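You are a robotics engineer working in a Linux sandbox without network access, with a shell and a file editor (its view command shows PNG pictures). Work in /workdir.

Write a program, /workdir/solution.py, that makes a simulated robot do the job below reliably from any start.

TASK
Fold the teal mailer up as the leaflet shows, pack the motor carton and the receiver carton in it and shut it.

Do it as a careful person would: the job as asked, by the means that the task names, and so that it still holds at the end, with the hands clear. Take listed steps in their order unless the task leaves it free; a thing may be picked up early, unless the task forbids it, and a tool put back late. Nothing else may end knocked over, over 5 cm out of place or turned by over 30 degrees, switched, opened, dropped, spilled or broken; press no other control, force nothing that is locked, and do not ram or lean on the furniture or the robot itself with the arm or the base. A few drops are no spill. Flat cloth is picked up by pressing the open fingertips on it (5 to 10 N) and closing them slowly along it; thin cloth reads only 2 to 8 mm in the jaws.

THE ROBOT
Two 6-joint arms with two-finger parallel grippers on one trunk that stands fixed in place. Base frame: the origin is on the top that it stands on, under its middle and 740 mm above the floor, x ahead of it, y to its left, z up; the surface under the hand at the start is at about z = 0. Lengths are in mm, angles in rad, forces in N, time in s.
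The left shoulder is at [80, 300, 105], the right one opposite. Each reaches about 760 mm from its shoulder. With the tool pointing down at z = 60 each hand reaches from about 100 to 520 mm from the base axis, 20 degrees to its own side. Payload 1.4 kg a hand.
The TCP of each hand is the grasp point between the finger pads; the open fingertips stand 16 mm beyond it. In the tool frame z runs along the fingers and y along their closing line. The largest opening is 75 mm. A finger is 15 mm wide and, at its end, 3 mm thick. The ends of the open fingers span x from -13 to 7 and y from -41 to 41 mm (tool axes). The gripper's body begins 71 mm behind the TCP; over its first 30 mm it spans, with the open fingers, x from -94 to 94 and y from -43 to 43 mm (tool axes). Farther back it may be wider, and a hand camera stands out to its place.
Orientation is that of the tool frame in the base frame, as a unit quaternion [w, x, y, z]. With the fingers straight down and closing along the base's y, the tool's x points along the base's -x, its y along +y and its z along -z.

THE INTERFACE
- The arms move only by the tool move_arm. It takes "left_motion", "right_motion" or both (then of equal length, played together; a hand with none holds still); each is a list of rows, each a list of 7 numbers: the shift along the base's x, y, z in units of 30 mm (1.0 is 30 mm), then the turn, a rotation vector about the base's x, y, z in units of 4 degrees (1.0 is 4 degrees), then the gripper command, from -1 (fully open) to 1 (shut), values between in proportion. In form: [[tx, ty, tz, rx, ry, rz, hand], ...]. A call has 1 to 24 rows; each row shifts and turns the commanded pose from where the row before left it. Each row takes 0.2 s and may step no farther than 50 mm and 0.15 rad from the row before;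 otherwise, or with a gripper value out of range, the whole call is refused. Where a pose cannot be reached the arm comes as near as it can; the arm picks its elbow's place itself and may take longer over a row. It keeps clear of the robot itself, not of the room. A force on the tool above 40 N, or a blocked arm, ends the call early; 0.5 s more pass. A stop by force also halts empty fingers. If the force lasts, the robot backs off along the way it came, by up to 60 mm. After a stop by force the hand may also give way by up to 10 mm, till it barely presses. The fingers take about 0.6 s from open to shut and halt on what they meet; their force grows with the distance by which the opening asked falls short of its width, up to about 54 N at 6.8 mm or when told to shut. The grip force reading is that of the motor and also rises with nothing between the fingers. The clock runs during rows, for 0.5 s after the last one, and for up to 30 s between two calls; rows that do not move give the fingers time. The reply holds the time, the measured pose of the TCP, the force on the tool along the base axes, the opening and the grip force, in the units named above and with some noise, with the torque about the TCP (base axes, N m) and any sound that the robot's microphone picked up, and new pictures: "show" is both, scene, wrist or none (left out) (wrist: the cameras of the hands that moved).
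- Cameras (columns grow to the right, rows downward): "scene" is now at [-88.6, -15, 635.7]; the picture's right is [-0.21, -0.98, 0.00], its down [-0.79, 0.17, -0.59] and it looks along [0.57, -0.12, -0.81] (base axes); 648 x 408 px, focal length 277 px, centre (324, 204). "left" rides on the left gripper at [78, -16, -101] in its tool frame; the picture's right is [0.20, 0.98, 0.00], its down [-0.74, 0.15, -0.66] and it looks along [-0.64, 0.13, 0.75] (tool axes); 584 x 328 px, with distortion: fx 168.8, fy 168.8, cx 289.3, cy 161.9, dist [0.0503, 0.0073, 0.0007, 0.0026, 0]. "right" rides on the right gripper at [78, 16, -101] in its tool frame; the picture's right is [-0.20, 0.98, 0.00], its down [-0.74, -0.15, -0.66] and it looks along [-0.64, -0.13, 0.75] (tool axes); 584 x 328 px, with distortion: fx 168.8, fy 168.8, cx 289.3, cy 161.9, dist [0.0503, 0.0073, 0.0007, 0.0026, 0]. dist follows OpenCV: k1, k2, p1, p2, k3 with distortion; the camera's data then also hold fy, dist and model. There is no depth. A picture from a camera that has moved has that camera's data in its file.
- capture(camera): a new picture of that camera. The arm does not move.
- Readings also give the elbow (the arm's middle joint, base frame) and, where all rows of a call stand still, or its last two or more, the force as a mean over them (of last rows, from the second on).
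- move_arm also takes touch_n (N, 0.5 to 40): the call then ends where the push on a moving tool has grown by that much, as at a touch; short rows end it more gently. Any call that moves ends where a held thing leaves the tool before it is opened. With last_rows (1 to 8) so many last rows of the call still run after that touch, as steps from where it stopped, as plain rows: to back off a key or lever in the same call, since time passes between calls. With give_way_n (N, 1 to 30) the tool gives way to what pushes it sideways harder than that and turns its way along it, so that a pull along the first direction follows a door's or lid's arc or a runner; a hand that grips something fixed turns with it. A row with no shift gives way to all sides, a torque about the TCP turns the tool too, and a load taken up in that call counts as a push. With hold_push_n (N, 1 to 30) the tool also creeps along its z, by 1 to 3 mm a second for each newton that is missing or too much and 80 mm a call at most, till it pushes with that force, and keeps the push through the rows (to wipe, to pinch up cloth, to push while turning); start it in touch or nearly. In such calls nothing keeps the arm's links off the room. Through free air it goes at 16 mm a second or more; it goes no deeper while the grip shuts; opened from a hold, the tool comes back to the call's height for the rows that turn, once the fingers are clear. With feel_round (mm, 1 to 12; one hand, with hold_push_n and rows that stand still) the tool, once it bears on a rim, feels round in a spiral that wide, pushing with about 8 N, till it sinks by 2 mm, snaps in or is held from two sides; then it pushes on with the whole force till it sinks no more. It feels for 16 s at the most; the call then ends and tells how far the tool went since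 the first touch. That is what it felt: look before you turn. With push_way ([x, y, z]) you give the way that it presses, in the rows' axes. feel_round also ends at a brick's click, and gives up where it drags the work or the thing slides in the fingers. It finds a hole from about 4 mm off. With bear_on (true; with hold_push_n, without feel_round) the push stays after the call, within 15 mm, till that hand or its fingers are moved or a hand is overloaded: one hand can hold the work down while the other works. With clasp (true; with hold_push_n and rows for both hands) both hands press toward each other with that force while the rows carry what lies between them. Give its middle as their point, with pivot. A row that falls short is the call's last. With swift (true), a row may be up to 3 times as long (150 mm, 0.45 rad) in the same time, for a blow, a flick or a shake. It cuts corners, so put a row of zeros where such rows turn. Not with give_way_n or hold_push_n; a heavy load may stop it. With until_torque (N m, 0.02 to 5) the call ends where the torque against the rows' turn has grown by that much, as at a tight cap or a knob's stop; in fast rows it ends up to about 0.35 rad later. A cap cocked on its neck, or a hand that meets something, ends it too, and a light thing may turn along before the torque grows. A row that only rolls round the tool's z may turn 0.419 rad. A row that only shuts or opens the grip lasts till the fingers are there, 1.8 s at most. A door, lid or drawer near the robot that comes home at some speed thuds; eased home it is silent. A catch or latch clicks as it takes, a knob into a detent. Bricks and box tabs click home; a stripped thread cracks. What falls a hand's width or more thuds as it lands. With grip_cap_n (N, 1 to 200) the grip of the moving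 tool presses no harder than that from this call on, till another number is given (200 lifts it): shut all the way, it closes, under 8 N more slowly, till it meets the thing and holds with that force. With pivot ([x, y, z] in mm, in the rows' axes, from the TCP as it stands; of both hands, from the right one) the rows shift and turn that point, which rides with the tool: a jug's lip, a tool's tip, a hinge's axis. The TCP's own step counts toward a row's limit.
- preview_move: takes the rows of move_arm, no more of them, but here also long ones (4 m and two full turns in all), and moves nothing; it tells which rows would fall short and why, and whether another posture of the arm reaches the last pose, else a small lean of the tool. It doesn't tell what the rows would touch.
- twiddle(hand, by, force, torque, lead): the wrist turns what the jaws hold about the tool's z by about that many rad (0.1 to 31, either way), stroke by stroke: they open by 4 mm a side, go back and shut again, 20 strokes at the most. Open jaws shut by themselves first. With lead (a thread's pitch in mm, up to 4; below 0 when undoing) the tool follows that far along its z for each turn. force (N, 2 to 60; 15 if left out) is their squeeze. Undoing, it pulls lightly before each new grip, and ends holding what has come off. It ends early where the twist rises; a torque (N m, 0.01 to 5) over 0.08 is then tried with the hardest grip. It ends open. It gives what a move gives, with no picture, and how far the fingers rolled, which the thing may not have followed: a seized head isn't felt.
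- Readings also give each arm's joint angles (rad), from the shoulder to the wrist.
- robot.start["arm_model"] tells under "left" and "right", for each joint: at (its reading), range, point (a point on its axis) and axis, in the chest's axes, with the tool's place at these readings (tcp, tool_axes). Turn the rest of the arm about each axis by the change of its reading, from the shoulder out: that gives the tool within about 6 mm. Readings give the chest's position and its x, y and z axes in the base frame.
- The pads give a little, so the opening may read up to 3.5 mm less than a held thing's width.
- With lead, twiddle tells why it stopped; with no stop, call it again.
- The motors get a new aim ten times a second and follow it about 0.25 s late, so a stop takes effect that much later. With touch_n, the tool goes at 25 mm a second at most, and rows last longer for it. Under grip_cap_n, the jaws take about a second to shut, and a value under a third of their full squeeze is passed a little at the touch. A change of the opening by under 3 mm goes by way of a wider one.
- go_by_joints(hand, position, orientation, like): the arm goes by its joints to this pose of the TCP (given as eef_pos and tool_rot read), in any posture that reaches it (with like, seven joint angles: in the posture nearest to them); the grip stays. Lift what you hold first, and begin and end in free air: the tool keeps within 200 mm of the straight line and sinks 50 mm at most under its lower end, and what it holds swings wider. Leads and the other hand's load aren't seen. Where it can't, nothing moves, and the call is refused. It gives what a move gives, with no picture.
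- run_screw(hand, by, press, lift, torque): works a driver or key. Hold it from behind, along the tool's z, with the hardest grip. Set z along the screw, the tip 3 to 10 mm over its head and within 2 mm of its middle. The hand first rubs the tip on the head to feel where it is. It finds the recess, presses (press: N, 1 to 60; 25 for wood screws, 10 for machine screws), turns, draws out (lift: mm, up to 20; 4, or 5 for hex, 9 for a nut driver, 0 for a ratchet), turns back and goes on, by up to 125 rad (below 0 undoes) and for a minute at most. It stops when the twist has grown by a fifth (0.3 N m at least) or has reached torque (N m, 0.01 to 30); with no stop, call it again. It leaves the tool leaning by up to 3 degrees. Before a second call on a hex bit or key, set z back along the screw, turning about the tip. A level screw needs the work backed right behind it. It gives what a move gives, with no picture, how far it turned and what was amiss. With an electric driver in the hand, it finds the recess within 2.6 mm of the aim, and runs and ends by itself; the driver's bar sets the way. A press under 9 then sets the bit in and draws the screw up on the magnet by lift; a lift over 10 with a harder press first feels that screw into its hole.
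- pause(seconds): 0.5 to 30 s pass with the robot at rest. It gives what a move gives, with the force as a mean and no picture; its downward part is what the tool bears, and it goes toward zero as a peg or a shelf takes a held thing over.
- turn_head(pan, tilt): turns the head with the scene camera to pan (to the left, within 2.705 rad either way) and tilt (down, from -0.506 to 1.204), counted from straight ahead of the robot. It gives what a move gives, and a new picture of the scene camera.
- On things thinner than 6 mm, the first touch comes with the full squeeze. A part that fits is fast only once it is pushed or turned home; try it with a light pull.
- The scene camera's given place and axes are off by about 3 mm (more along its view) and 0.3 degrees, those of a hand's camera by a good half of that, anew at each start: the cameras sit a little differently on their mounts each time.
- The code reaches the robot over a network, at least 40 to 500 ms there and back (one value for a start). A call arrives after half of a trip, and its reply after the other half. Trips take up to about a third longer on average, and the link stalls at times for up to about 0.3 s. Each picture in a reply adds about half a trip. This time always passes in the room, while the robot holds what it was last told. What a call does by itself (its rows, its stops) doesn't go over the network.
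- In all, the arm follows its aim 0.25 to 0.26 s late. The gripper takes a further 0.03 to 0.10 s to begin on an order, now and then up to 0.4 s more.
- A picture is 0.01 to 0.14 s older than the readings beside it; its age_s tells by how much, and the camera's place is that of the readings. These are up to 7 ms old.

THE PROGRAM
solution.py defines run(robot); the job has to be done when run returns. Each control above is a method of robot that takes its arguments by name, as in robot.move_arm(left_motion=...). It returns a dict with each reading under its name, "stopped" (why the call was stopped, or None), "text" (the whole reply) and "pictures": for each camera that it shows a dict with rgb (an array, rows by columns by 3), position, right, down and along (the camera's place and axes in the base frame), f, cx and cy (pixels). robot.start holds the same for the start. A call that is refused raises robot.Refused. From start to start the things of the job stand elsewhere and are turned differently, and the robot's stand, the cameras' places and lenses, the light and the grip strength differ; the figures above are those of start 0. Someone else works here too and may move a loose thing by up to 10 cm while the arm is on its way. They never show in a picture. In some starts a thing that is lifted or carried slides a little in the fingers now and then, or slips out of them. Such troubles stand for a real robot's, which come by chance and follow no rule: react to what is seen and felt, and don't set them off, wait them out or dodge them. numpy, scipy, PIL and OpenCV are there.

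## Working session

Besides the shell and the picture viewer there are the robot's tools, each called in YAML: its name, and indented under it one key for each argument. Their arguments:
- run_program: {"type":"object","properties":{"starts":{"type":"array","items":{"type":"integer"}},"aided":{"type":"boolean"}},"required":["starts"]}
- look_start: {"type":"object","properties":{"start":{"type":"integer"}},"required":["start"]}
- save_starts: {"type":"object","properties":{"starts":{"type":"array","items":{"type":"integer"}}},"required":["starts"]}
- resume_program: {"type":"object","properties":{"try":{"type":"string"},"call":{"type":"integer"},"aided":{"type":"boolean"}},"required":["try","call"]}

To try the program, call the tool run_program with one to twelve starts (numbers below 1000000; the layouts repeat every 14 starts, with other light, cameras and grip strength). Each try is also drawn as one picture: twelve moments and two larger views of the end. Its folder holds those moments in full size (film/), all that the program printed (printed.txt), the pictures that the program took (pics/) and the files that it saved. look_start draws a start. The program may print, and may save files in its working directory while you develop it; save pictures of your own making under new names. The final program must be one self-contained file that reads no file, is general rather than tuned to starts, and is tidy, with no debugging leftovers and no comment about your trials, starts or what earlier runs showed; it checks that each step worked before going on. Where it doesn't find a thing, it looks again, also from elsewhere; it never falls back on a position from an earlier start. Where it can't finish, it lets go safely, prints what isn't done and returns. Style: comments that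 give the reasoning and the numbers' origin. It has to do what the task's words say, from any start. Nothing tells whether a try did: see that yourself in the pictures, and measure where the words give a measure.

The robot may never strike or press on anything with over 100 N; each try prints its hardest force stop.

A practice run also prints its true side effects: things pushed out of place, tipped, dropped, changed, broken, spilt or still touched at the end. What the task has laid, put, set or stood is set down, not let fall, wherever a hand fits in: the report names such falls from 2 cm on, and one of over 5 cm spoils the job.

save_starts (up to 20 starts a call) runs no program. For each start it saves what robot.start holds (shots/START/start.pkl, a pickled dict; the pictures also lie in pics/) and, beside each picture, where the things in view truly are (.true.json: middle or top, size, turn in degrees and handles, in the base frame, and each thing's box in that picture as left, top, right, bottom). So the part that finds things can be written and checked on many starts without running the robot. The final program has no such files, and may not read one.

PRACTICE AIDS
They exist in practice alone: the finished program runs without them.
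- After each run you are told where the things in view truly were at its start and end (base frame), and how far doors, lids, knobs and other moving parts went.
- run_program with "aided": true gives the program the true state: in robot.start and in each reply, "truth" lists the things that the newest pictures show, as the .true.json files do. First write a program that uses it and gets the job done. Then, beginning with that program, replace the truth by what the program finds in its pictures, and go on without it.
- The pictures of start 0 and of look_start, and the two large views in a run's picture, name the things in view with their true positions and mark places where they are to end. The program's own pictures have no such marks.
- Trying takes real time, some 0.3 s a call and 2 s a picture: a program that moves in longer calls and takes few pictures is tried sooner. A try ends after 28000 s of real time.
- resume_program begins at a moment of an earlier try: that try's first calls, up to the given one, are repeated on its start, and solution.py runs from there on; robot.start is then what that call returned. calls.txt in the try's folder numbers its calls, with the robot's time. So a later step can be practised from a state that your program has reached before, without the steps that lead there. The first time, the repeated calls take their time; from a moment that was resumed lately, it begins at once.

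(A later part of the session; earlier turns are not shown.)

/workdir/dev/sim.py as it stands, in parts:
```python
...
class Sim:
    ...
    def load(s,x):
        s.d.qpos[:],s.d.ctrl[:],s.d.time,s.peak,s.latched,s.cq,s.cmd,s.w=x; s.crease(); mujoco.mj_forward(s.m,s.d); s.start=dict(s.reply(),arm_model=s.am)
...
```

```bash
cd /workdir/dev; for f in devkit.py m1.py m2.py m3.py mk.sh l.sh rs.py v.sh vkit.py v1.py t.py clr.py mont.py; do echo "=== $f"; cat $f; done
```

```text
=== devkit.py
import pickle, time, os
np.set_printoptions(precision=1,suppress=True,linewidth=200)
DQ6={'left':[0.9,-0.3,0.6,-1.9,1.2,4.2],'right':[0.1,-0.1,0.1,0,0.1,-0.55]}
LOG=[None]; VERB=[2]
def log(*a):
    if LOG[0] is None: LOG[0]=open('log.txt','w')
    print(*a,file=LOG[0],flush=True)
def short(n):
    n=n[12:]
    for a,b in(('left ','L'),('right ','R'),('inner wall','in'),('outer wall','out'),('wall top','top'),('front ear','fe'),('back ear','be'),('lid wing','wing'),('tuck flap','tuck'),(' wall',''),(' ','')): n=n.replace(a,b)
    return n
class DevHands(Hands):
    def __init__(s,robot,dq=None,resume=None):
        s.sim=type(robot).__name__=='Sim'; s.n=0; s.truth={}; s.hist=[]; s.place=np.zeros(3); s.extra={}
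        if resume:
            am,hist=pickle.load(open(f'/workdir/runs/{resume[0]}/hist.pkl','rb')); robot.start['arm_model']=am
            s.hist=[e for e in hist if e['n']<=resume[1]]; e=s.hist[-1]
            for k,v in e['r'].items(): robot.start.setdefault(k,v)
        Hands.__init__(s,robot); s.am=robot.start['arm_model']
        if dq:
            for h in HANDS: s.arm[h].offset=np.radians(dq[h]); s.goal[h]=Way(s.tip(h),s.pose(h)[1],OPEN,np.zeros(3))
        if resume:
            s.n=e['n']; s.command=dict(e['command']); s.heading=dict(e['heading']); s.goal={h:Way(*g) for h,g in e['goal'].items()}; s.truth=dict(e['truth']); s.extra=e.get('extra',{})
            for h in HANDS: s.arm[h].offset=e['offset'][h]
        s.note(robot.start)
    def note(s,r):
        for t in r.get('truth',[]): s.truth[t['name']]=dict(t,n=s.n)
        if s.sim: s.place=s.robot.place()[0]
        elif 'teal mailer' in s.truth: m=s.truth['teal mailer']; s.place=np.array([*m['centre'][:2],wrap(m['yaw']+90)])
    def take(s,r):
        s.n+=1; s.note(r); Hands.take(s,r); s.last=r
        if r.get('pictures'): pickle.dump(dict(r=r,truth=s.truth,n=s.n),open(f'look{s.n:03d}.pkl','wb'))
        if not s.sim:
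            ex=[l for l in r['text'].split('\n') if l and not any(k in l.split(':')[0] for k in('left_','right_','chest','head pan','allow a turn','pictures','taken','truth','so far')) and not l.startswith('t:')]
            if ex: log('  TEXT',ex)
        return r
    def keep(s):
        if s.sim: return
        if s.hist and s.hist[-1]['n']==s.n: s.hist.pop()
        s.hist.append(dict(n=s.n,command=dict(s.command),heading=dict(s.heading),goal={h:(g.tip,g.R,g.width,g.force) for h,g in s.goal.items()},truth=dict(s.truth),offset={h:s.arm[h].offset.copy() for h in HANDS},extra=pickle.loads(pickle.dumps(s.extra)),r={k:v for k,v in s.reading.items() if k not in('pictures','arm_model')}))
        pickle.dump((s.am,s.hist),open('hist.pkl','wb'))
    def out_of_reach(s,h,goal,miss,q):
        if getattr(s,'un',None)!=(s.n,h): log('  UNREACH',h,goal.tip,round(miss,1),np.round(q,2).tolist())
        s.un=(s.n,h)
        if miss>45: raise GiveUp('unreachable')
    def send(s,rows,options):
        for h in rows[0]:
            a=s.arm[h]; q=s.joints(h); ey=0; j3=0
            for r in rows:
                g=r[h][1]; q=a.solve(g.tip-TIP*g.R[:,2],g.R,q)[0]; ey=max(ey,a.chain(q)[2][2][1]); j3=max(j3,q[2])
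            if ey>345 or j3>2.88: log('  ELBOW',h,round(ey),round(j3,2))
            if ey>358 and not s.sim: raise GiveUp('elbow')
        try: return Hands.send(s,rows,options)
        finally: s.keep()
    def go(s,moves,step=35,rest=0,**o):
        ok=Hands.go(s,moves,step,rest,**o)
        if VERB[0]>1:
          for h in moves:
            f=Frame(s.place,h); t=s.tip(h)
            log(f"#{s.n} t{s.reading['t']:.1f}",h[0],f.local(t),'err',f.axes.T@(t-s.goal[h].tip),'F',f.axes.T@s.force(h),'w',s.width(h))
        if VERB[0]>1: s.report()
        return ok
    def angles(s):
        if s.sim: return s.robot.angles()
        return {short(n):t['now'] for n,t in sorted(s.truth.items()) if 'now' in t and n.startswith('teal') and t['n']==s.n}
    def report(s):
        tilt=s.robot.place()[1] if s.sim else s.truth['teal mailer']['tilt']
        x=''
        if s.sim: x='| '+' '.join(f'{k}:{v:.0f}' for k,v in s.robot.touch.items()); s.robot.touch={}
        A=s.angles(); old=s.__dict__.setdefault('old',{}); A={n:a for n,a in A.items() if abs(a-old.get(n,0))>1.5}; old.update(A); t=f"{s.place} tilt {tilt:.0f} "+' '.join(f'{n}={a:.0f}' for n,a in A.items())
        if t!=getattr(s,'said',0) or len(x)>2: log('    ',t,x)
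        s.said=t
    def look(s,c='scene'):
        if not s.sim: s.take(s.robot.capture(camera=c)); s.keep(); s.report()
    def head(s,pan,tilt): s.take(s.robot.turn_head(pan=pan,tilt=tilt)); s.keep()
=== m1.py
def run(robot):
    H=DevHands(robot,DQ6,('057_start6',207)); J=Job(H)
    try:
        H.look(); J.shut('right',t=120,ease=10); J.park(); H.look()
    except GiveUp as e: log('GIVEUP',e)
=== m2.py
def walls(J):
    J.back_wall('right'); J.t0=J.H.reading['t']
    J.hold_front('left'); J.back_ear('right'); J.front_ear('right'); J.park(['right']); J.let_go('left'); J.park()
    J.hold_front('right'); J.back_ear('left'); J.front_ear('left'); J.right_back('left'); J.side('left')
    J.hold_front('left'); J.right_back('right'); J.side('right')
def run(robot):
    H=DevHands(robot,DQ6,('050_start6',131)); J=Job(H)
    try:
        J.grip=(Frame(STATION['right'],'left'),90); H.look(); J.side('right')
    except GiveUp as e: log('GIVEUP',e)
def test():
    S=Sim(place=HOME,edge=400,angles=dict(front=84)); H=DevHands(S); J=Job(H)
    try:
        J.park(); walls(J)
    except GiveUp as e: log('GIVEUP',e)
    S.film(np.linspace(J.t0+2,J.t0+54,12),[(150,30)],c=(280,-40,110),sc=0.8)
=== m3.py
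def one(a,film=False):
    import sim; a=dict(a); sim.MY=a.pop('MY',1.3); VERB[0]=2 if film else 0
    S=Sim(place=(245,-20,-8),edge=400,angles=dict(TRAY,back=a.pop('back',90),front=a.pop('front',82),tuck=a.pop('tuck',62),Lwing=90,Rwing=90)); H=DevHands(S); J=Job(H)
    try:
        J.park(); J.t2=J.H.reading['t']; J.shut('right',**a)
    except GiveUp as e: log('GIVEUP',e)
    if film: S.film(np.linspace(J.t2+3,J.t2+19,12),[(96,5)],c=(250,-20,120),sc=1.2,hide=('left','Lwing'))
    A=S.angles(); return 'peak %.0f lid %.0f tuck %.0f'%(np.degrees(S.peak[S.hn.index('tuck')]),A['lid'],A['tuck']),S.place()[0]
CASES=[{},dict(err=(3,0,0)),dict(err=(-3,0,0)),dict(err=(0,0,3)),dict(err=(0,0,-3)),dict(MY=.8),dict(MY=1.6),dict(tuck=55),dict(tuck=70),dict(front=89),dict(back=87),dict(back=83),dict(tuck=50,back=86),dict(err=(-3,0,3))]
def test():
    if ARGS and ARGS[0]=='one': print(one(eval(ARGS[1]),True)); return
    import multiprocessing as mp
    for base in ARGS or ['{}']:
        cs=[dict(eval(base),**c) for c in CASES]
        with mp.Pool(2) as p:
            for c,r in zip(cs,p.map(one,cs)): print(c,*r)
=== mk.sh
#!/bin/bash
cd /workdir/dev; cat "$@" > /workdir/solution.py; python3 -m py_compile /workdir/solution.py
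=== l.sh
#!/bin/bash
# latest run: log and montage.  l.sh [pattern] [cols] [scale] [tail]
R=$(ls -d /workdir/runs/* | tail -1); echo $R; cat $R/log.txt
if [ -n "$1" ]; then python3 /workdir/dev/mont.py /workdir/tmp/m.png ${2:-3} ${3:-0.8} $(ls $R/pics/*.png | grep -E "$1" | tail -${4:-9}); fi
=== rs.py
# run a built program on the replica: python3 rs.py files...  (the last defines test(Sim))
import sys
src=''.join(open(f).read() for f in sys.argv[1:] if f.endswith('.py')); ARGS=[a for a in sys.argv[1:] if not a.endswith('.py')]
open('/workdir/tmp/built.py','w').write(src)
from sim import Sim
exec(compile(src,'/workdir/tmp/built.py','exec')); LOG[0]=sys.stdout; test()
=== v.sh
#!/bin/bash
cd /workdir/dev; f=$1; shift; cat ../src/a_core.py ../src/b_sight.py vkit.py $f > ../tmp/v_$f; python3 ../tmp/v_$f "$@"
=== vkit.py
import pickle,json,glob,time,sys
np.set_printoptions(precision=1,suppress=True,linewidth=200)
class Fake:
    def __init__(s,start): s.start=start
def hands_of(r,am):
    r=dict(r); r['arm_model']=am; r.setdefault('chest position',[0,0,105.]); return Hands(Fake(r))
M=Mailer()
def blank_state():
    s=dict(x=200.,y=-60.,yaw=180.,pitch=0.,z=0.,**{n:0. for n in M.panels})
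    s.update({(c,k):0. for c in('scene',)+HANDS for k in range(6)}); s.update({(h,'joint',k):0. for h in HANDS for k in range(6)}); return s
def draw(v,solid,st,sc=1,reach=3):
    im=np.clip(v.rgb[...,::-1]*np.where(v.free,1,0.6)[...,None],0,255).astype(np.uint8); im=cv2.resize(im,None,fx=sc,fy=sc,interpolation=cv2.INTER_CUBIC)
    C=solid.corners(st); pose=v.aim(st); sil=v.outline(solid,C,pose,sc)[0]
    cv2.drawContours(im,cv2.findContours(sil,cv2.RETR_LIST,cv2.CHAIN_APPROX_NONE)[0],-1,(0,255,255),1)
    for p in v.edges(solid,C,pose,reach)[1]: cv2.circle(im,tuple(np.round((p+.5)*sc-.5).astype(int)),1,(0,0,255),-1)
    return im
def sheet(ims,cols,out='/workdir/tmp/m.png'):
    h=max(i.shape[0] for i in ims); w=max(i.shape[1] for i in ims); ims=[np.pad(i,((0,h-i.shape[0]),(0,w-i.shape[1]),(0,0))) for i in ims]; ims+=[ims[0]*0]*(-len(ims)%cols)
    cv2.imwrite(out,np.vstack([np.hstack(ims[i:i+cols]) for i in range(0,len(ims),cols)]))
def truth_of(n,cam='scene'):
    d=json.load(open(f'/workdir/shots/{n}/pics/000_{cam}.true.json')); d=d if isinstance(d,list) else d.get('things',d); return {t['name']:t for t in d}
=== v1.py
ims=[]
for n in range(14):
    s=pickle.load(open(f'/workdir/shots/{n}/start.pkl','rb')); H=hands_of(s,s['arm_model']); t0=time.time()
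    v=View('scene',s['pictures']['scene'],H); st=blank_state(); v.prepare(M,st,12)
    st=search(v,M,st,range(0,360,6),200); st,sd,fits=polish([v],M,st,dict(x=50,y=50,yaw=20),(8,5,3,3))
    T=truth_of(n)['teal mailer']; print(n,np.array([st['x']-T['centre'][0],st['y']-T['centre'][1],wrap(st['yaw']-T['yaw']-90)]),np.array(list(sd.values())),fits,round(time.time()-t0,2))
    ims.append(draw(v,M,st))
sheet(ims[:6],3)
=== t.py
def test():
    C=Clr(); r=38; v=4
    for place in [(243,-64,6),(243,-64,-8),(245,-35,8),(245,-20,-8),(260,-64,0),(260,-20,0),(225,-64,0),(250,10,0)]:
      f=Frame(place,'right')
      for tilt in (40,50,60):
        out=[]
        for dl in (0,10,20,30):
            C.q=dict(C.q0); worst=(99,0); wc=(99,'')
            C.put('left',Frame(HOME,'left').way((-20,235,110),(150,20,10),0))
            for a,l,up,w in ((62,0,20,52),(62,0,0,52),(85,0,0,52),(110,0,0,40),(110,20,0,40),(110,40,0,40),(110,55,0,40),(110,64,0,40)):
                B=dict(tuck=a,lid=l,back=91); C.box(place,**dict(TRAY,Lwing=90,Rwing=90,front=82,**B))
                R=spin(back=90+l-dl*(1 if a>100 else 0.5 if a>80 else 0))
                m=C.put('right',f.way(fold((203.5+r,v,0),**B)+[0,0,up],R@side_on(tilt),w,finger=R[:,2]))
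                d=C.dist('right',skip=('tuck','lid','front'),tip=('pad','f0','f1'))
                worst=min(worst,(round(m[0]),m[1],l)); wc=min(wc,(round(d[0]),d[1]))
            out.append(f'{dl}:{worst}{wc}'.replace(' ','') if worst[0]>-3 else '-')
        print(place,tilt,*out)
=== clr.py
import mujoco
class Clr:
    """static clearance of a hand from the mailer, table, pole and other hand, and joint margins"""
    def __init__(s,edge=400):
        s.S=S=Sim(place=HOME,edge=edge,cartons=((100,600,0),(100,-600,0))); s.m,s.d=S.m,S.d; s.q={}
        s.G={h:[i for i,n in enumerate(S.gn) if n.startswith(h+'_')] for h in HANDS}
        s.P=[i for i,n in enumerate(S.gn) if '_' not in n and n not in('receiver','motor')]
        for h in HANDS: s.q[h]=S.arm[h].at.copy(); s.put(h,Frame(HOME,h).way((-20,235,110),(150,20,10),0)); 
        s.q0={h:s.q[h].copy() for h in HANDS}
    def box(s,place,**A):
        j=s.m.joint('box').qposadr[0]; y=np.radians(place[2]); s.d.qpos[j:j+7]=[place[0]/1000,place[1]/1000,0,np.cos(y/2),0,0,np.sin(y/2)]
        for n,i in zip(s.S.hn,s.S.hq): s.d.qpos[i]=np.radians(A.get(n,0))
    def put(s,h,w,q=None):
        a=s.S.arm[h]; q,miss=a.solve(w.tip-TIP*w.R[:,2],w.R,s.q[h] if q is None else q); s.q[h]=q; s.d.qpos[s.S.qa[h]]=q
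        for n in 'ab': s.d.joint(f'{h}f{n}').qpos=w.width/2000
        mg=np.degrees(np.minimum(q-a.limits[:,0],a.limits[:,1]-q))
        return (mg.min() if miss<1 else -99),int(mg.argmin())+1,a.chain(q)[2][2][1]
    def dist(s,h,skip=(),tip=('pad','f0'),far=25):
        mujoco.mj_kinematics(s.m,s.d); gn=s.S.gn; best=(far,''); X=s.d.geom_xpos; r=s.m.geom_rbound
        for i in s.G[h]:
            n=gn[i].split('_')[1]; n=n[:3] if n.startswith('pad') else 'f'+n[2] if n[:2] in('fa','fb') else n
            if n in('l1','l2'): continue
            for j in s.P+s.G[OTHER[h]]:
                if n in tip and gn[j] in skip: continue
                if np.linalg.norm(X[i]-X[j])>r[i]+r[j]+far/1000: continue
                x=mujoco.mj_geomDistance(s.m,s.d,i,j,far/1000,None)*1000
                if n in('pad','f0','f1'): x=x*2.5 if x>0 else x
                if x<best[0] and x!=0: best=(x,n+'/'+gn[j])
        return best
=== mont.py
import cv2,numpy as np,sys,glob
# usage: mont.py out cols scale files...
out=sys.argv[1]; cols=int(sys.argv[2]); sc=float(sys.argv[3]); fs=sys.argv[4:]
ims=[]
for f in fs:
    im=cv2.imread(f); im=cv2.resize(im,None,fx=sc,fy=sc,interpolation=cv2.INTER_CUBIC if sc>1 else cv2.INTER_AREA)
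    cv2.putText(im,f.split('/')[-1][:-4],(3,14),0,0.5,(0,255,255),1); ims.append(im)
h=max(i.shape[0] for i in ims); w=max(i.shape[1] for i in ims)
rows=(len(ims)+cols-1)//cols
M=np.zeros((rows*h,cols*w,3),np.uint8)
for k,im in enumerate(ims): M[k//cols*h:k//cols*h+im.shape[0],k%cols*w:k%cols*w+im.shape[1]]=im
cv2.imwrite(out,M)
```

```bash
cd /workdir/dev; cat sim.py; ls ../runs; ls ../shots/6 ../shots/6/pics; python -c "
import json;print(json.dumps(json.load(open([__import__('glob').glob('../shots/6/pics/*scene*.true.json')][0][0])))[:2500])"
```

```text
import os,sys,pickle,numpy as np,mujoco,cv2
from scipy.spatial import ConvexHull
from scipy.spatial.transform import Rotation as Rot
sys.path.insert(0,'/workdir/src')
from a_core import Arm,turn,turn_between,JOINTS
# box frame here: u toward lid, v left.  name:(parent,hinge point,axis,polygon)
def panels():
    P={}
    rect=lambda u0,u1,v0,v1:[(u0,v0),(u1,v0),(u1,v1),(u0,v1)]
    P['base']=(None,(0,0),None,rect(-49,49,-83,83),0)
    P['front']=('base',(-49,0),(0,1,0),rect(-109.5,-49,-80,80),160)
    P['back']=('base',(49,0),(0,-1,0),rect(49,110,-80,80),160)
    P['lid']=('back',(110,0),(0,-1,0),rect(110,203.5,-72.5,72.5),145)
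    h=[(203.5,67.3),(238,67),(247,64),(253.5,58.5),(257.5,51),(259,42)]
    P['tuck']=('lid',(203.5,0),(0,-1,0),h+[(u,-v) for u,v in h[::-1]],134)
    for n,s in(('L',1),('R',-1)):
        m=lambda pts:[(u,s*v) for u,v in pts]
        ear=[(52,80),(107.3,80),(106.5,100.5),(91.5,124.3),(57,124.3),(52.5,120)]
        P[n+'fe']=('front',(0,s*79.7),(s,0,0),m([(-u,v) for u,v in ear]),55)
        P[n+'be']=('back',(0,s*79.7),(s,0,0),m(ear),55)
        P[n+'out']=('base',(0,s*83.3),(s,0,0),m(rect(-49.8,49.8,83.3,144.3)),98)
        P[n+'top']=(n+'out',(0,s*144.3),(s,0,0),m(rect(-45.8,45.8,144.3,151)),92)
        P[n+'in']=(n+'top',(0,s*151),(s,0,0),m([(-45.8,151),(45.8,151),(42.8,209.8),(-42.8,209.8)]),92)
        P[n+'wing']=('lid',(0,s*71.4),(s,0,0),m([(113,71.5),(115,80.8),(118.6,90.5),(125.3,100.5),(132.6,108.5),(146.6,119.8),(154.3,124),(179,124),(197.5,72.5)]),85)
    return P
PAN=panels()
MY=1.3; MU=0.38
f3=lambda v:' '.join(f'{x/1000:.6f}' for x in np.ravel(v))
def cyl(a,b,r,n=10):
    a=np.array(a,float);b=np.array(b,float);d=b-a;d/=np.linalg.norm(d);e=np.cross(d,[.3,.5,.8]);e/=np.linalg.norm(e);f=np.cross(d,e)
    return np.array([p+r*(np.cos(t)*e+np.sin(t)*f) for p in(a,b) for t in np.arange(n)*2*np.pi/n])
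def box(x0,x1,y0,y1,z0,z1): return np.array([(x,y,z) for x in(x0,x1) for y in(y0,y1) for z in(z0,z1)],float)
SEC=[(15.5,-4,3,3),(0,-13,7,6),(-15,-28,7,11),(-30,-48,8,17),(-45,-88,8,23),(-65,-90,10,25)]
class Sim:
    class Refused(Exception): pass
    def __init__(s,place=(230,0,0),edge=305,cartons=((220,330,0),(220,-380,0)),err=None,start=6,angles=None):
        d0=pickle.load(open(f'/workdir/shots/{start}/start.pkl','rb')); s.am=d0['arm_model']
        s.arm={h:Arm(s.am[h],np.array([0,0,105.])) for h in('left','right')}
        s.err=err or {h:np.zeros(6) for h in s.arm}
        s.mesh={}; A=[]
        def G(name,V,col,extra=''):
            s.mesh[name]=(np.array(V,float),col); A.append(f'<mesh name="{name}" vertex="{f3(V)}"/>')
            return f'<geom name="{name}" type="mesh" mesh="{name}" {extra}/>'
        W=G('table',box(-300,edge,-700,450,-30,0),(190,205,210),'friction="1" contype="1" conaffinity="14"').replace('type="mesh" mesh="table"',f'type="box" pos="{f3([edge/2-150,-125,-15])}" size="{f3([edge/2+150,575,15])}"')+G('pole',cyl((0,0,40),(0,0,500),20),(120,90,90),'contype="1" conaffinity="14"')
        act=''
        for h,a in s.arm.items():
            ct='contype="2" conaffinity="13"' if h=='left' else 'contype="4" conaffinity="11"'
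            T=lambda V:a.tcp+np.asarray(V,float)@a.R.T; pt,ax=a.points,a.axes; sg=-1 if h=='left' else 1
            out=-a.R[:,0]; k=(70,70,70); wh=(225,225,225)
            geo=[[('l1',cyl(pt[0]*[1,1,0]+[0,0,25],pt[1]+[-10,0,30],48),k)],[('l2',cyl(pt[1],pt[2],33),wh)],[('l3',cyl(pt[2]+[0,0,50],pt[3],26),wh),('el',cyl(pt[2]+[0,-40,20],pt[2]+[0,40,20],55),k)],
             [('l4',cyl(pt[3]-ax[3]*40,pt[3]+ax[3]*40,32),k),('m5',cyl(T([-72,0,-175]),T([-132,0,-175]),36),k)],[('m6',cyl(T([-44,0,-143]),T([-44,0,-200]),29),k)],
             [('body',cyl(T([-44,0,-80]),T([-44,0,-143]),29),k),('rail',T(box(-92,12,-43,43,-83,-65)),k),('mot',T(box(-90,-70,-18,18,-106,-83)),k),('stalk',cyl(T([-20,0,-119]),T([85,16*sg,-114]),7,6),k),('cam',T(cyl([78,16*sg,-101],[96,19*sg,-122],19,6)),k)]]
            x=''
            for i in range(6):
                x+=f'<body name="{h}{i}" gravcomp="1"><inertial pos="{f3(pt[min(i+1,5)])}" mass="{[.5,1,1,.4,.4,.5][i]}" diaginertia=".002 .002 .002"/><joint name="{h}{i}" pos="{f3(pt[i])}" axis="{f3(ax[i]*1000)}" ref="{a.at[i]}" armature="{[.03,.03,.03,.004,.004,.004][i]}" damping="{[5,5,5,1,1,1][i]}" frictionloss="{[.35,.84,.9,.11,.087,.05][i]}" solreffriction="0.004 1" solimpfriction="0.99 0.999 0.001"/>'
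                for n,V,c in geo[i]: x+=G(h+'_'+n,V,c,ct)
                act+=f'<position name="{h}{i}" joint="{h}{i}" kp="{[80,80,80,10,10,10][i]}"/>'
            for n,y in(('a',1),('b',-1)):
                x+=f'<body name="{h}f{n}" gravcomp="1"><inertial pos="{f3(a.tcp)}" mass=".1" diaginertia="1e-4 1e-4 1e-4"/><joint name="{h}f{n}" type="slide" axis="{f3(a.R[:,1]*y*1000)}" armature="0.5" damping="120"/>'
                for j in range(5):
                    V=[(xx,y*yy,z-(1.5 if j==0 and z>10 else 0)) for z,x0,x1,t in SEC[j:j+2] for xx in(x0,x1) for yy in(1.0 if j==0 else 1.6,t+0.6)]
                    x+=G(f'{h}_f{n}{j}',T(V),(60,60,60),ct+' friction="0.3"')
                x+=G(f'{h}_pad{n}',T([(xx,y*yy,z) for z,x0,x1 in((15.7,-4,3),(-20,-22,7)) for xx in(x0,x1) for yy in(0,2.5)]),(30,30,140),ct+' friction="1.1" priority="2" condim="4"').replace(f'type="mesh" mesh="{h}_pad{n}"',f'type="box" pos="{f3(T([-0.5,y*1.5,4]))}" xyaxes="{f3(a.R.T[:2]*1000)}" size="{f3([4.5,1.5,11.7])}"')+'</body>'
                act+=f'<position name="{h}f{n}" joint="{h}f{n}" kp="16000" forcerange="-30 30"/>'
            W+=x+'</body>'*6
        def pan(n):
            par,hp,axis,poly,wid=PAN[n]; V=[(u,v,z) for u,v in poly for z in(0,3)]
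            x=f'<body name="{n}"'+(f' pos="{f3([place[0],place[1],0])}" euler="0 0 {np.radians(place[2])}"><freejoint name="box"/>' if par is None else f'><joint name="{n}" pos="{f3([*hp,1.5])}" axis="{f3(np.array(axis)*1000)}" range="{-0.52 if n[1:] in("fe","be") else -1.6} {2.58 if n in("front","back") else 3.08}" armature="5e-5" damping="{wid*1.5e-5}" frictionloss="{0.13*MY*wid/1000}" solreffriction="0.004 1" solimpfriction="0.99 0.999 0.001"/>')
            g=G(n,V,(150,160,30),f'density="170" friction="{MU}" priority="1" contype="8" conaffinity="15"')
            if n in('base','front','back','lid') or n[1:] in('out','top'): V=np.array(V); g=g.replace(f'type="mesh" mesh="{n}"',f'type="box" pos="{f3(V.mean(0))}" size="{f3(np.ptp(V,axis=0)/2)}"')
            x+=g
            return x+''.join(pan(c) for c in PAN if PAN[c][0]==n)+'</body>'
        W+=pan('base')
        for n,c,sz,col in(('receiver',cartons[0],(35,23,17),(200,90,30)),('motor',cartons[1],(31,22,20),(40,120,240))):
            W+=f'<body name="{n}" pos="{f3([c[0],c[1],c[3] if len(c)>3 else 0])}" euler="0 0 {np.radians(c[2])}"><freejoint/>'+G(n,box(-sz[0],sz[0],-sz[1],sz[1],0,sz[2]),col,'mass="0.04" friction="0.4" priority="1" contype="8" conaffinity="15"')+'</body>'
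        ex=''.join(f'<exclude body1="{n}out" body2="{n}in"/>' for n in 'LR')
        eq=''.join(f'<joint joint1="{h}fa" joint2="{h}fb" solref="0.004 1"/>' for h in s.arm)
        xml=f'<mujoco><compiler angle="radian"/><option timestep="0.002" integrator="implicitfast" cone="elliptic" impratio="20"><flag multiccd="enable"/></option><default><geom solref="0.006 1" solimp="0.95 0.99 0.001"/></default><asset>{"".join(A)}</asset><worldbody>{W}</worldbody><contact>{ex}</contact><equality>{eq}</equality><actuator>{act}</actuator></mujoco>'
        s.m=m=mujoco.MjModel.from_xml_string(xml); s.d=d=mujoco.MjData(m); j=m.joint('box').dofadr[0]; m.dof_armature[j:j+6]=[.1,.1,.1,4e-4,4e-4,4e-4]; mujoco.mj_setConst(m,d)
        s.hn=[n for n in PAN if PAN[n][0]]; s.hj=np.array([m.joint(n).id for n in s.hn]); s.hq=m.jnt_qposadr[s.hj]; s.My=np.array([MY*PAN[n][4]/1000 for n in s.hn]); s.peak=np.zeros(len(s.hn)); s.low=np.zeros(len(s.hn))
        for n,a in (angles or {}).items(): i=s.hn.index(n); d.qpos[s.hq[i]]=np.radians(a); s.peak[i]=np.radians(a+7)/0.6*(a>0)
        s.qa={h:[m.joint(f'{h}{i}').qposadr[0] for i in range(6)] for h in s.arm}; s.ua={h:[m.actuator(f'{h}{i}').id for i in range(6)] for h in s.arm}
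        s.cq={}; s.cmd={}; s.w={}
        for h,a in s.arm.items():
            s.cq[h]=a.at.copy(); s.cmd[h]=a.pose(a.at); s.w[h]=75.; d.qpos[s.qa[h]]=a.at+s.err[h]; d.ctrl[s.ua[h]]=a.at+s.err[h]
            for n in 'ab': d.joint(f'{h}f{n}').qpos=.0375; d.actuator(f'{h}f{n}').ctrl=.0375
        s.faces={}
        for n,(V,c) in s.mesh.items():
            Hh=ConvexHull(V); fs={}
            for sim,e in zip(Hh.simplices,Hh.equations): fs.setdefault(tuple(np.round(e,2)),set()).update(sim)
            out=[]
            for e,idx in fs.items():
                idx=list(idx); nrm=np.array(e[:3]); Q=V[idx]-V[idx].mean(0); a=Q[0]/np.linalg.norm(Q[0]); out.append((np.array(idx)[np.argsort(np.arctan2(Q@np.cross(nrm,a),Q@a))],nrm))
            s.faces[n]=out
        s.gn=[m.geom(i).name for i in range(m.ngeom)]; s.frames=[]; s.touch={}; s.latched={'L':False,'R':False}; s.cap=54
        s.advance(0.3,{}); s.start=dict(s.reply(),arm_model=s.am)
    def crease(s):
        q=s.d.qpos[s.hq]; s.peak=np.maximum(s.peak,q); y=np.radians(15)
        rest=np.clip(np.minimum(s.peak-y,0.6*s.peak-0.25),0,9); k=0.87*s.My/np.maximum(s.peak-rest,y)
        s.m.jnt_stiffness[s.hj]=k; s.m.qpos_spring[s.hq]=rest
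        for n in 'LR':
            i=[s.hn.index(n+x) for x in('out','top','in')]
            if not s.latched[n] and abs(q[i[0]]-1.57)<.15 and q[i[1]]+q[i[2]]>3.06: s.latched[n]=True; s.touch['click '+n]=1
            if s.latched[n]: s.m.dof_frictionloss[[s.m.joint(x).dofadr[0] for x in('front','back')]]=0.07
            if s.latched[n]: s.m.jnt_stiffness[s.hj[i]]=2; s.m.qpos_spring[s.hq[i]]=1.571
    def advance(s,T,tg):
        d=s.d; n=int(T/0.01+.5); u0=d.ctrl.copy(); u1=u0.copy(); f=np.zeros(6)
        for h,q in tg.items(): u1[s.ua[h]]=q+s.err[h]
        for i in range(n):
            for h in s.arm:
                d.ctrl[s.ua[h]]=(u0+(u1-u0)*(i+1)/n)[s.ua[h]]
                for c in 'ab': a=d.actuator(f'{h}f{c}'); a.ctrl+=np.clip((s.w[h]/2000 if s.w[h]>0.1 else -.0034)-a.ctrl,-.000625,.000625)
            s.crease(); mujoco.mj_step(s.m,d,5)
            if i%5==4:
                F={}
                for j,(a,b) in enumerate(d.contact.geom):
                    a,b=sorted((s.gn[a],s.gn[b]),key=lambda x:'_' not in x)
                    if '_' in a:
                        mujoco.mj_contactForce(s.m,d,j,f); k=(a[0]+a[a.index('_'):]).replace('pada','pad').replace('padb','pad').replace('_fa','_f').replace('_fb','_f')+'/'+b; F[k]=F.get(k,0)+f[0]
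                for k,v in F.items(): s.touch[k]=max(s.touch.get(k,0),v)
    def place(s):
        b=s.d.body('base'); R=b.xmat.reshape(3,3); return np.array([*b.xpos[:2]*1000,np.degrees(np.arctan2(R[1,0],R[0,0]))]),np.degrees(np.arccos(min(1,R[2,2])))
    def angles(s): return dict(zip(s.hn,np.degrees(s.d.qpos[s.hq])))
    def reply(s):
        r={'stopped':None,'text':'','t':s.d.time,'chest position':[0,0,105.],'pictures':{}}
        for h,a in s.arm.items():
            q=s.d.qpos[s.qa[h]]-s.err[h]; p,R=a.pose(q); x,y,z,w=Rot.from_matrix(R).as_quat()
            r.update({h+'_eef_pos':p,h+'_tool_rot':[w,x,y,z],h+'_joint angles':[q[0],q[1],0,*q[2:]],h+'_width':max(0,round(2000*s.d.joint(h+'fa').qpos[0],1))})
        return r
    def move_arm(s,left_motion=None,right_motion=None,grip_cap_n=None,**kw):
        M={h:v for h,v in(('left',left_motion),('right',right_motion)) if v}
        for h in M:
            if grip_cap_n:
                for c in 'ab': s.m.actuator(f'{h}f{c}').forcerange=np.array([-1,1])*min(54,grip_cap_n)
        for i in range(len(next(iter(M.values())))):
            for h,rows in M.items():
                r=np.array(rows[i]); p,R=s.cmd[h]; s.cmd[h]=(p+30*r[:3],turn(np.radians(4*r[3:6]))@R); s.cq[h]=s.arm[h].solve(*s.cmd[h],s.cq[h])[0]; s.w[h]=(1-r[6])*37.5
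            s.advance(0.2,{h:s.cq[h] for h in M}); s.snap()
        s.advance(0.3,{}); s.snap(); return s.reply()
    def turn_head(s,**k): return s.reply()
    def capture(s,**k): return s.reply()
    def pause(s,seconds): s.advance(seconds,{}); return s.reply()
    def snap(s): s.frames.append((s.d.time,s.d.xpos.copy()*1000,s.d.xmat.copy()))
    def save(s): return (s.d.qpos.copy(),s.d.ctrl.copy(),s.d.time,s.peak.copy(),dict(s.latched),dict(s.cq),dict(s.cmd),dict(s.w))
    def load(s,x):
        s.d.qpos[:],s.d.ctrl[:],s.d.time,s.peak,s.latched,s.cq,s.cmd,s.w=x; s.crease(); mujoco.mj_forward(s.m,s.d); s.start=dict(s.reply(),arm_model=s.am)
    def render(s,fr,az,el,c=(230,0,70),sc=1.0,size=(380,300),hide=()):
        t,xp,xm=fr; al=-np.array([np.cos(np.radians(el))*np.cos(np.radians(az)),np.cos(np.radians(el))*np.sin(np.radians(az)),np.sin(np.radians(el))]); ri=np.array([-np.sin(np.radians(az)),np.cos(np.radians(az)),0]); dn=np.cross(al,ri); C=np.array([ri,dn,al])
        w,h=size; im=np.full((h,w,3),255,np.uint8); Z=np.full((h,w),1e9); L=np.array([-.4,.3,.85])
        for n,(V,col) in s.mesh.items():
            if n=='pole' or n[-3:] in('_l1','_l2','_el','_l3') or any(n.startswith(x) for x in hide): continue
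            b=s.m.geom(n).bodyid[0]; R=xm[b].reshape(3,3); X=(V@R.T+xp[b]-c)@C.T*sc+[w/2,h/2,0]
            for idx,nr in s.faces[n]:
                nw=R@nr; nc=C@nw
                if nc[2]>-0.02: continue
                Q=X[idx]; x0,y0=np.maximum(np.floor(Q[:,:2].min(0)).astype(int),0); x1,y1=np.minimum(np.ceil(Q[:,:2].max(0)).astype(int)+1,[w,h])
                if x1<=x0 or y1<=y0: continue
                mk=np.zeros((y1-y0,x1-x0),np.uint8); pts=np.round((Q[:,:2]-[x0,y0])*16).astype(np.int32); cv2.fillConvexPoly(mk,pts,1,8,4); cv2.polylines(mk,[pts],True,2,1,8,4)
                yy,xx=np.mgrid[y0:y1,x0:x1]; z=np.clip(Q[0,2]-(nc[0]*(xx-Q[0,0])+nc[1]*(yy-Q[0,1]))/nc[2],Q[:,2].min(),Q[:,2].max()); k=(mk>0)&(z<Z[y0:y1,x0:x1]); Z[y0:y1,x0:x1][k]=z[k]
                cc=np.clip(np.array(col)*(0.85+0.35*(nw@L))+25,0,255); im[y0:y1,x0:x1][k]=cc; im[y0:y1,x0:x1][k&(mk==2)]=cc*0.6
        cv2.putText(im,f'{t:.1f}',(2,12),0,0.45,(0,0,255),1); return im
    def film(s,times,views,out='/workdir/tmp/m.png',cols=4,**k):
        T=np.array([f[0] for f in s.frames]); ims=[s.render(s.frames[np.abs(T-t).argmin()],*v,**k) for t in times for v in views]
        ims+=[ims[0]*0]*(-len(ims)%cols); cv2.imwrite(out,np.vstack([np.hstack(ims[i:i+cols]) for i in range(0,len(ims),cols)]))
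if __name__=='__main__':
    import time
    s=Sim(); t=time.time(); s.move_arm(left_motion=[[-.3,-.7,0,0,0,0,1]]*10); print(time.time()-t,s.place(),s.angles(),s.touch); s.film([2.6],[(180,40),(90,5)],cols=2,sc=0.8)
002_start1
003_start4
004_start4
005_start4
006_start6
007_start6
008_start6
009_start6
010_start6
011_start6
012_start6
013_start6
014_start6
015_start6
016_start6
017_start6
018_start6
019_start6
020_start6
021_start6
022_start6
023_start6
024_start6
025_start6
026_start6
027_start6
028_start6
029_start6
030_start6
031_start6
032_start6
033_start6
034_start6
035_start6
036_start6
037_start6
038_start6
039_start6
040_start6
041_start6
042_start6
043_start6
044_start6
045_start6
046_start6
047_start6
048_start6
049_start6
050_start6
051_start6
052_start6
053_start6
054_start6
055_start6
056_start6
057_start6
058_start6
059_start6
../shots/6:
pics
start.pkl

../shots/6/pics:
000_left.json
000_left.png
000_left.true.json
000_right.json
000_right.png
000_right.true.json
000_scene.json
000_scene.png
000_scene.true.json
{"time_s": 0.0, "things": [{"name": "teal mailer", "centre": [261.0, -83.0, 2.0], "size": [166.0, 98.0, 3.0], "yaw": 99.0, "tilt": 0, "foot_top_z": [0.0, 3.0], "box": [265, 161, 335, 214]}, {"name": "motor carton", "centre": [277.0, -357.0, 10.0], "size": [62.0, 44.0, 20.0], "yaw": -53.0, "tilt": 0, "foot_top_z": [0.0, 20.0], "box": [375, 140, 399, 164]}, {"name": "teal mailer inside", "top": [257.0, -84.0, 3.0], "size": [122.0, 71.0], "yaw": 99.0}, {"name": "receiver carton", "centre": [250.0, 218.0, 9.0], "size": [70.0, 46.0, 17.0], "yaw": -4.0, "tilt": 0, "foot_top_z": [0.0, 17.0], "box": [176, 209, 199, 240]}, {"name": "teal mailer left inner wall", "centre": [288.0, -262.0, 2.0], "handles": [[292.0, -284.0, 2.0]], "moves": "turns", "axis": [-0.99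, -0.15, 0.0], "pivot": [284.0, -232.0, 2.0], "now": -0.0, "shut_open": [90.0, 0.0], "box": [339, 145, 372, 176]}, {"name": "teal mailer left front ear", "centre": [353.0, -171.0, 2.0], "handles": [[352.0, -187.0, 2.0]], "moves": "turns", "axis": [-0.99, -0.15, 0.0], "pivot": [352.0, -150.0, 2.0], "now": -0.0, "shut_open": [90.0, 0.0], "box": [308, 145, 329, 161]}, {"name": "teal mailer left wall top", "centre": [283.0, -229.0, 2.0], "moves": "turns", "axis": [-0.99, -0.15, 0.0], "pivot": [283.0, -226.0, 2.0], "now": -0.0, "shut_open": [90.0, 0.0], "box": [337, 152, 355, 177]}, {"name": "teal mailer left outer wall", "centre": [278.0, -196.0, 2.0], "moves": "turns", "axis": [-0.99, -0.15, 0.0], "pivot": [273.0, -165.0, 2.0], "now": -0.0, "shut_open": [90.0, 0.0], "box": [318, 152, 354, 187]}, {"name": "teal mailer left back ear", "centre": [199.0, -195.0, 2.0], "handles": [[205.0, -210.0, 2.0]], "moves": "turns", "axis": [-0.99, -0.15, 0.0], "pivot": [194.0, -174.0, 2.0], "now": 0.0, "shut_open": [90.0, 0.0], "box": [335, 182, 356, 204]}, {"name": "teal mailer front wall", "centre": [339.0, -71.0, 2.0], "moves": "turns", "axis": [0.15, -0.99, 0.0], "pivot": [309.0, -76.0, 2.0], "now": 0.0, "shut_open": [90.0, 0.0], "box": [257, 147, 317, 185]}, {"name": "teal mailer right inner wall", "centre": [233.0, 96.0, 2.0], "handles": [[229.0, 118.0, 2.0]], "moves": "turns", "axis": [0.99, 0.15, 0.0], "pivot": [237.0, 66.0, 2.0], "now": -0.0, "shut_open": [90.0, 0.0], "box": [221, 197, 255, 234]}, {"name": "teal mailer right front ear", "centre": [322.0, 29.0, 2.0], "handles": [[316.0, 44.0, 2.0]], "moves": "turns", "axis": [0.99, 0.15, 0.0], "pivot": [328.0, 8.0, 2.0], "now": -0.0, "shut_open": [90.0, 0.0], "box": [245
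```

```bash
cd /workdir/dev; ./v.sh v1.py; python3 - <<'E'
import json
for n in range(14):
    d={t['name']:t for t in json.load(open(f'/workdir/shots/{n}/pics/000_scene.true.json'))['things']}
    m=d['teal mailer']
    import pickle
    s=pickle.load(open(f'/workdir/shots/{n}/start.pkl','rb'))
    g=lambda k:(d[k]['centre'][:2],d[k]['yaw']) if k in d else None
    print(n,m['centre'][:2],(m['yaw']+90+180)%360-180,g('motor carton'),g('receiver carton'),[round(x) for x in s['left_eef_pos']],[round(x) for x in s['right_eef_pos']],[ (k,t.get('centre')) for k,t in d.items() if not k.startswith('teal') and 'carton' not in k][:4])
E
```

```text
0 [6.4 8.6 0. ] [0.3 0.4 0.1] [216] 0.29
1 [2.3 1.3 0.3] [0.3 0.4 0.1] [241] 0.27
2 [0.9 3.6 0.4] [0.3 0.4 0.1] [193] 0.26
3 [ 5.7 -0.9  0.5] [0.4 0.4 0.1] [203] 0.2
4 [ 0.7 -4.6  0.5] [0.4 0.5 0.1] [174] 0.24
5 [-4.9 -8.5  0.4] [0.3 0.3 0.1] [222] 0.22
6 [ 4.7 -4.8 -0.2] [0.3 0.4 0.1] [262] 0.23
7 [ 1.5  3.3 -0.1] [0.3 0.4 0.1] [219] 0.21
8 [ 2.6  8.9 -0.2] [0.3 0.4 0.1] [220] 0.21
9 [ 0.9  4.6 -0.3] [0.3 0.3 0.1] [229] 0.2
10 [ 3.2 -1.6  0.2] [0.3 0.3 0.1] [252] 0.2
11 [-1.4  7.5  0.3] [0.3 0.3 0.1] [227] 0.21
12 [ 1.6  3.6 -0.3] [0.3 0.4 0.1] [211] 0.2
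13 [-1.9 -7.3 -0. ] [0.3 0.3 0.1] [237] 0.2
0 [169.0, -106.0] -174.0 ([164.0, -414.0], 34.0) ([247.0, 138.0], -79.0) [398, 294, 115] [190, -628, 117] [('new propeller', [242.0, -585.0, 17.0]), ('propeller block', [242.0, -585.0, 9.0]), ('scrap tray', [102.0, -570.0, 11.0]), ('wire guard', [137.0, -800.0, 93.0])]
1 [231.0, -61.0] 177.0 ([257.0, -393.0], 126.0) ([197.0, 214.0], -83.0) [397, 295, 115] [205, -519, 120] [('new propeller', [242.0, -585.0, 17.0]), ('propeller block', [242.0, -585.0, 9.0]), ('scrap tray', [102.0, -570.0, 11.0]), ('wire guard', [137.0, -800.0, 93.0])]
2 [168.0, -101.0] -158.0 ([224.0, -439.0], -119.0) ([6.0, 126.0], -68.0) [399, 295, 116] [191, -630, 118] [('new propeller', [192.0, -635.0, 17.0]), ('propeller block', [192.0, -635.0, 9.0]), ('scrap tray', [52.0, -620.0, 11.0]), ('wire guard', [87.0, -850.0, 93.0])]
3 [175.0, -112.0] 143.0 ([293.0, -361.0], -180.0) ([257.0, 241.0], -106.0) [397, 295, 115] [398, -295, 121] [('new propeller', [242.0, -585.0, 17.0]), ('propeller block', [242.0, -585.0, 9.0])]
4 [282.0, -81.0] 145.0 ([251.0, -448.0], -119.0) ([308.0, 159.0], 37.0) [399, 294, 110] [192, -526, 120] [('scrap tray', [152.0, -620.0, 11.0]), ('new propeller', [292.0, -635.0, 17.0]), ('wire guard', [187.0, -850.0, 93.0]), ('cracked propeller', [187.0, -850.0, 67.0])]
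5 [183.0, -43.0] 169.0 ([268.0, -310.0], -176.0) ([253.0, 306.0], 109.0) [399, 294, 116] [399, -294, 121] [('new propeller', [242.0, -585.0, 17.0]), ('propeller block', [242.0, -585.0, 9.0])]
6 [261.0, -83.0] -171.0 ([277.0, -357.0], -53.0) ([250.0, 218.0], -4.0) [396, 294, 116] [398, -295, 121] []
7 [168.0, -59.0] 151.0 ([264.0, -241.0], -136.0) ([101.0, 179.0], 1.0) [392, 295, 120] [398, -295, 122] [('new propeller', [242.0, -585.0, 17.0]), ('propeller block', [242.0, -585.0, 9.0])]
8 [206.0, -107.0] -175.0 ([228.0, -418.0], 145.0) ([1.0, 131.0], 98.0) [399, 294, 116] [189, -629, 118] [('new propeller', [192.0, -635.0, 17.0]), ('propeller block', [192.0, -635.0, 9.0]), ('scrap tray', [52.0, -620.0, 11.0]), ('wire guard', [87.0, -850.0, 93.0])]
9 [197.0, -100.0] -143.0 ([221.0, -440.0], -150.0) ([170.0, 207.0], -2.0) [397, 295, 116] [189, -629, 118] [('new propeller', [242.0, -635.0, 17.0]), ('propeller block', [242.0, -635.0, 9.0]), ('scrap tray', [102.0, -620.0, 11.0]), ('wire guard', [137.0, -850.0, 93.0])]
10 [226.0, -113.0] -164.0 ([203.0, -392.0], 64.0) ([222.0, 181.0], -170.0) [398, 295, 115] [200, -625, 117] [('scrap tray', [152.0, -570.0, 11.0]), ('new propeller', [292.0, -585.0, 17.0]), ('propeller block', [292.0, -585.0, 9.0]), ('wire guard', [187.0, -800.0, 93.0])]
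11 [190.0, -40.0] 174.0 ([250.0, -351.0], -55.0) ([37.0, 153.0], 164.0) [392, 294, 117] [398, -295, 121] [('new propeller', [242.0, -585.0, 17.0]), ('propeller block', [242.0, -585.0, 9.0])]
12 [149.0, -77.0] -172.0 ([210.0, -409.0], -162.0) ([193.0, 229.0], 131.0) [397, 295, 116] [172, -535, 120] [('new propeller', [192.0, -635.0, 17.0]), ('propeller block', [192.0, -635.0, 9.0]), ('scrap tray', [52.0, -620.0, 11.0]), ('wire guard', [87.0, -850.0, 93.0])]
13 [195.0, -122.0] -168.0 ([192.0, -415.0], 43.0) ([89.0, 165.0], 155.0) [398, 294, 118] [190, -629, 120] [('new propeller', [242.0, -585.0, 17.0]), ('propeller block', [242.0, -585.0, 9.0]), ('scrap tray', [102.0, -570.0, 11.0]), ('wire guard', [137.0, -800.0, 93.0])]
```

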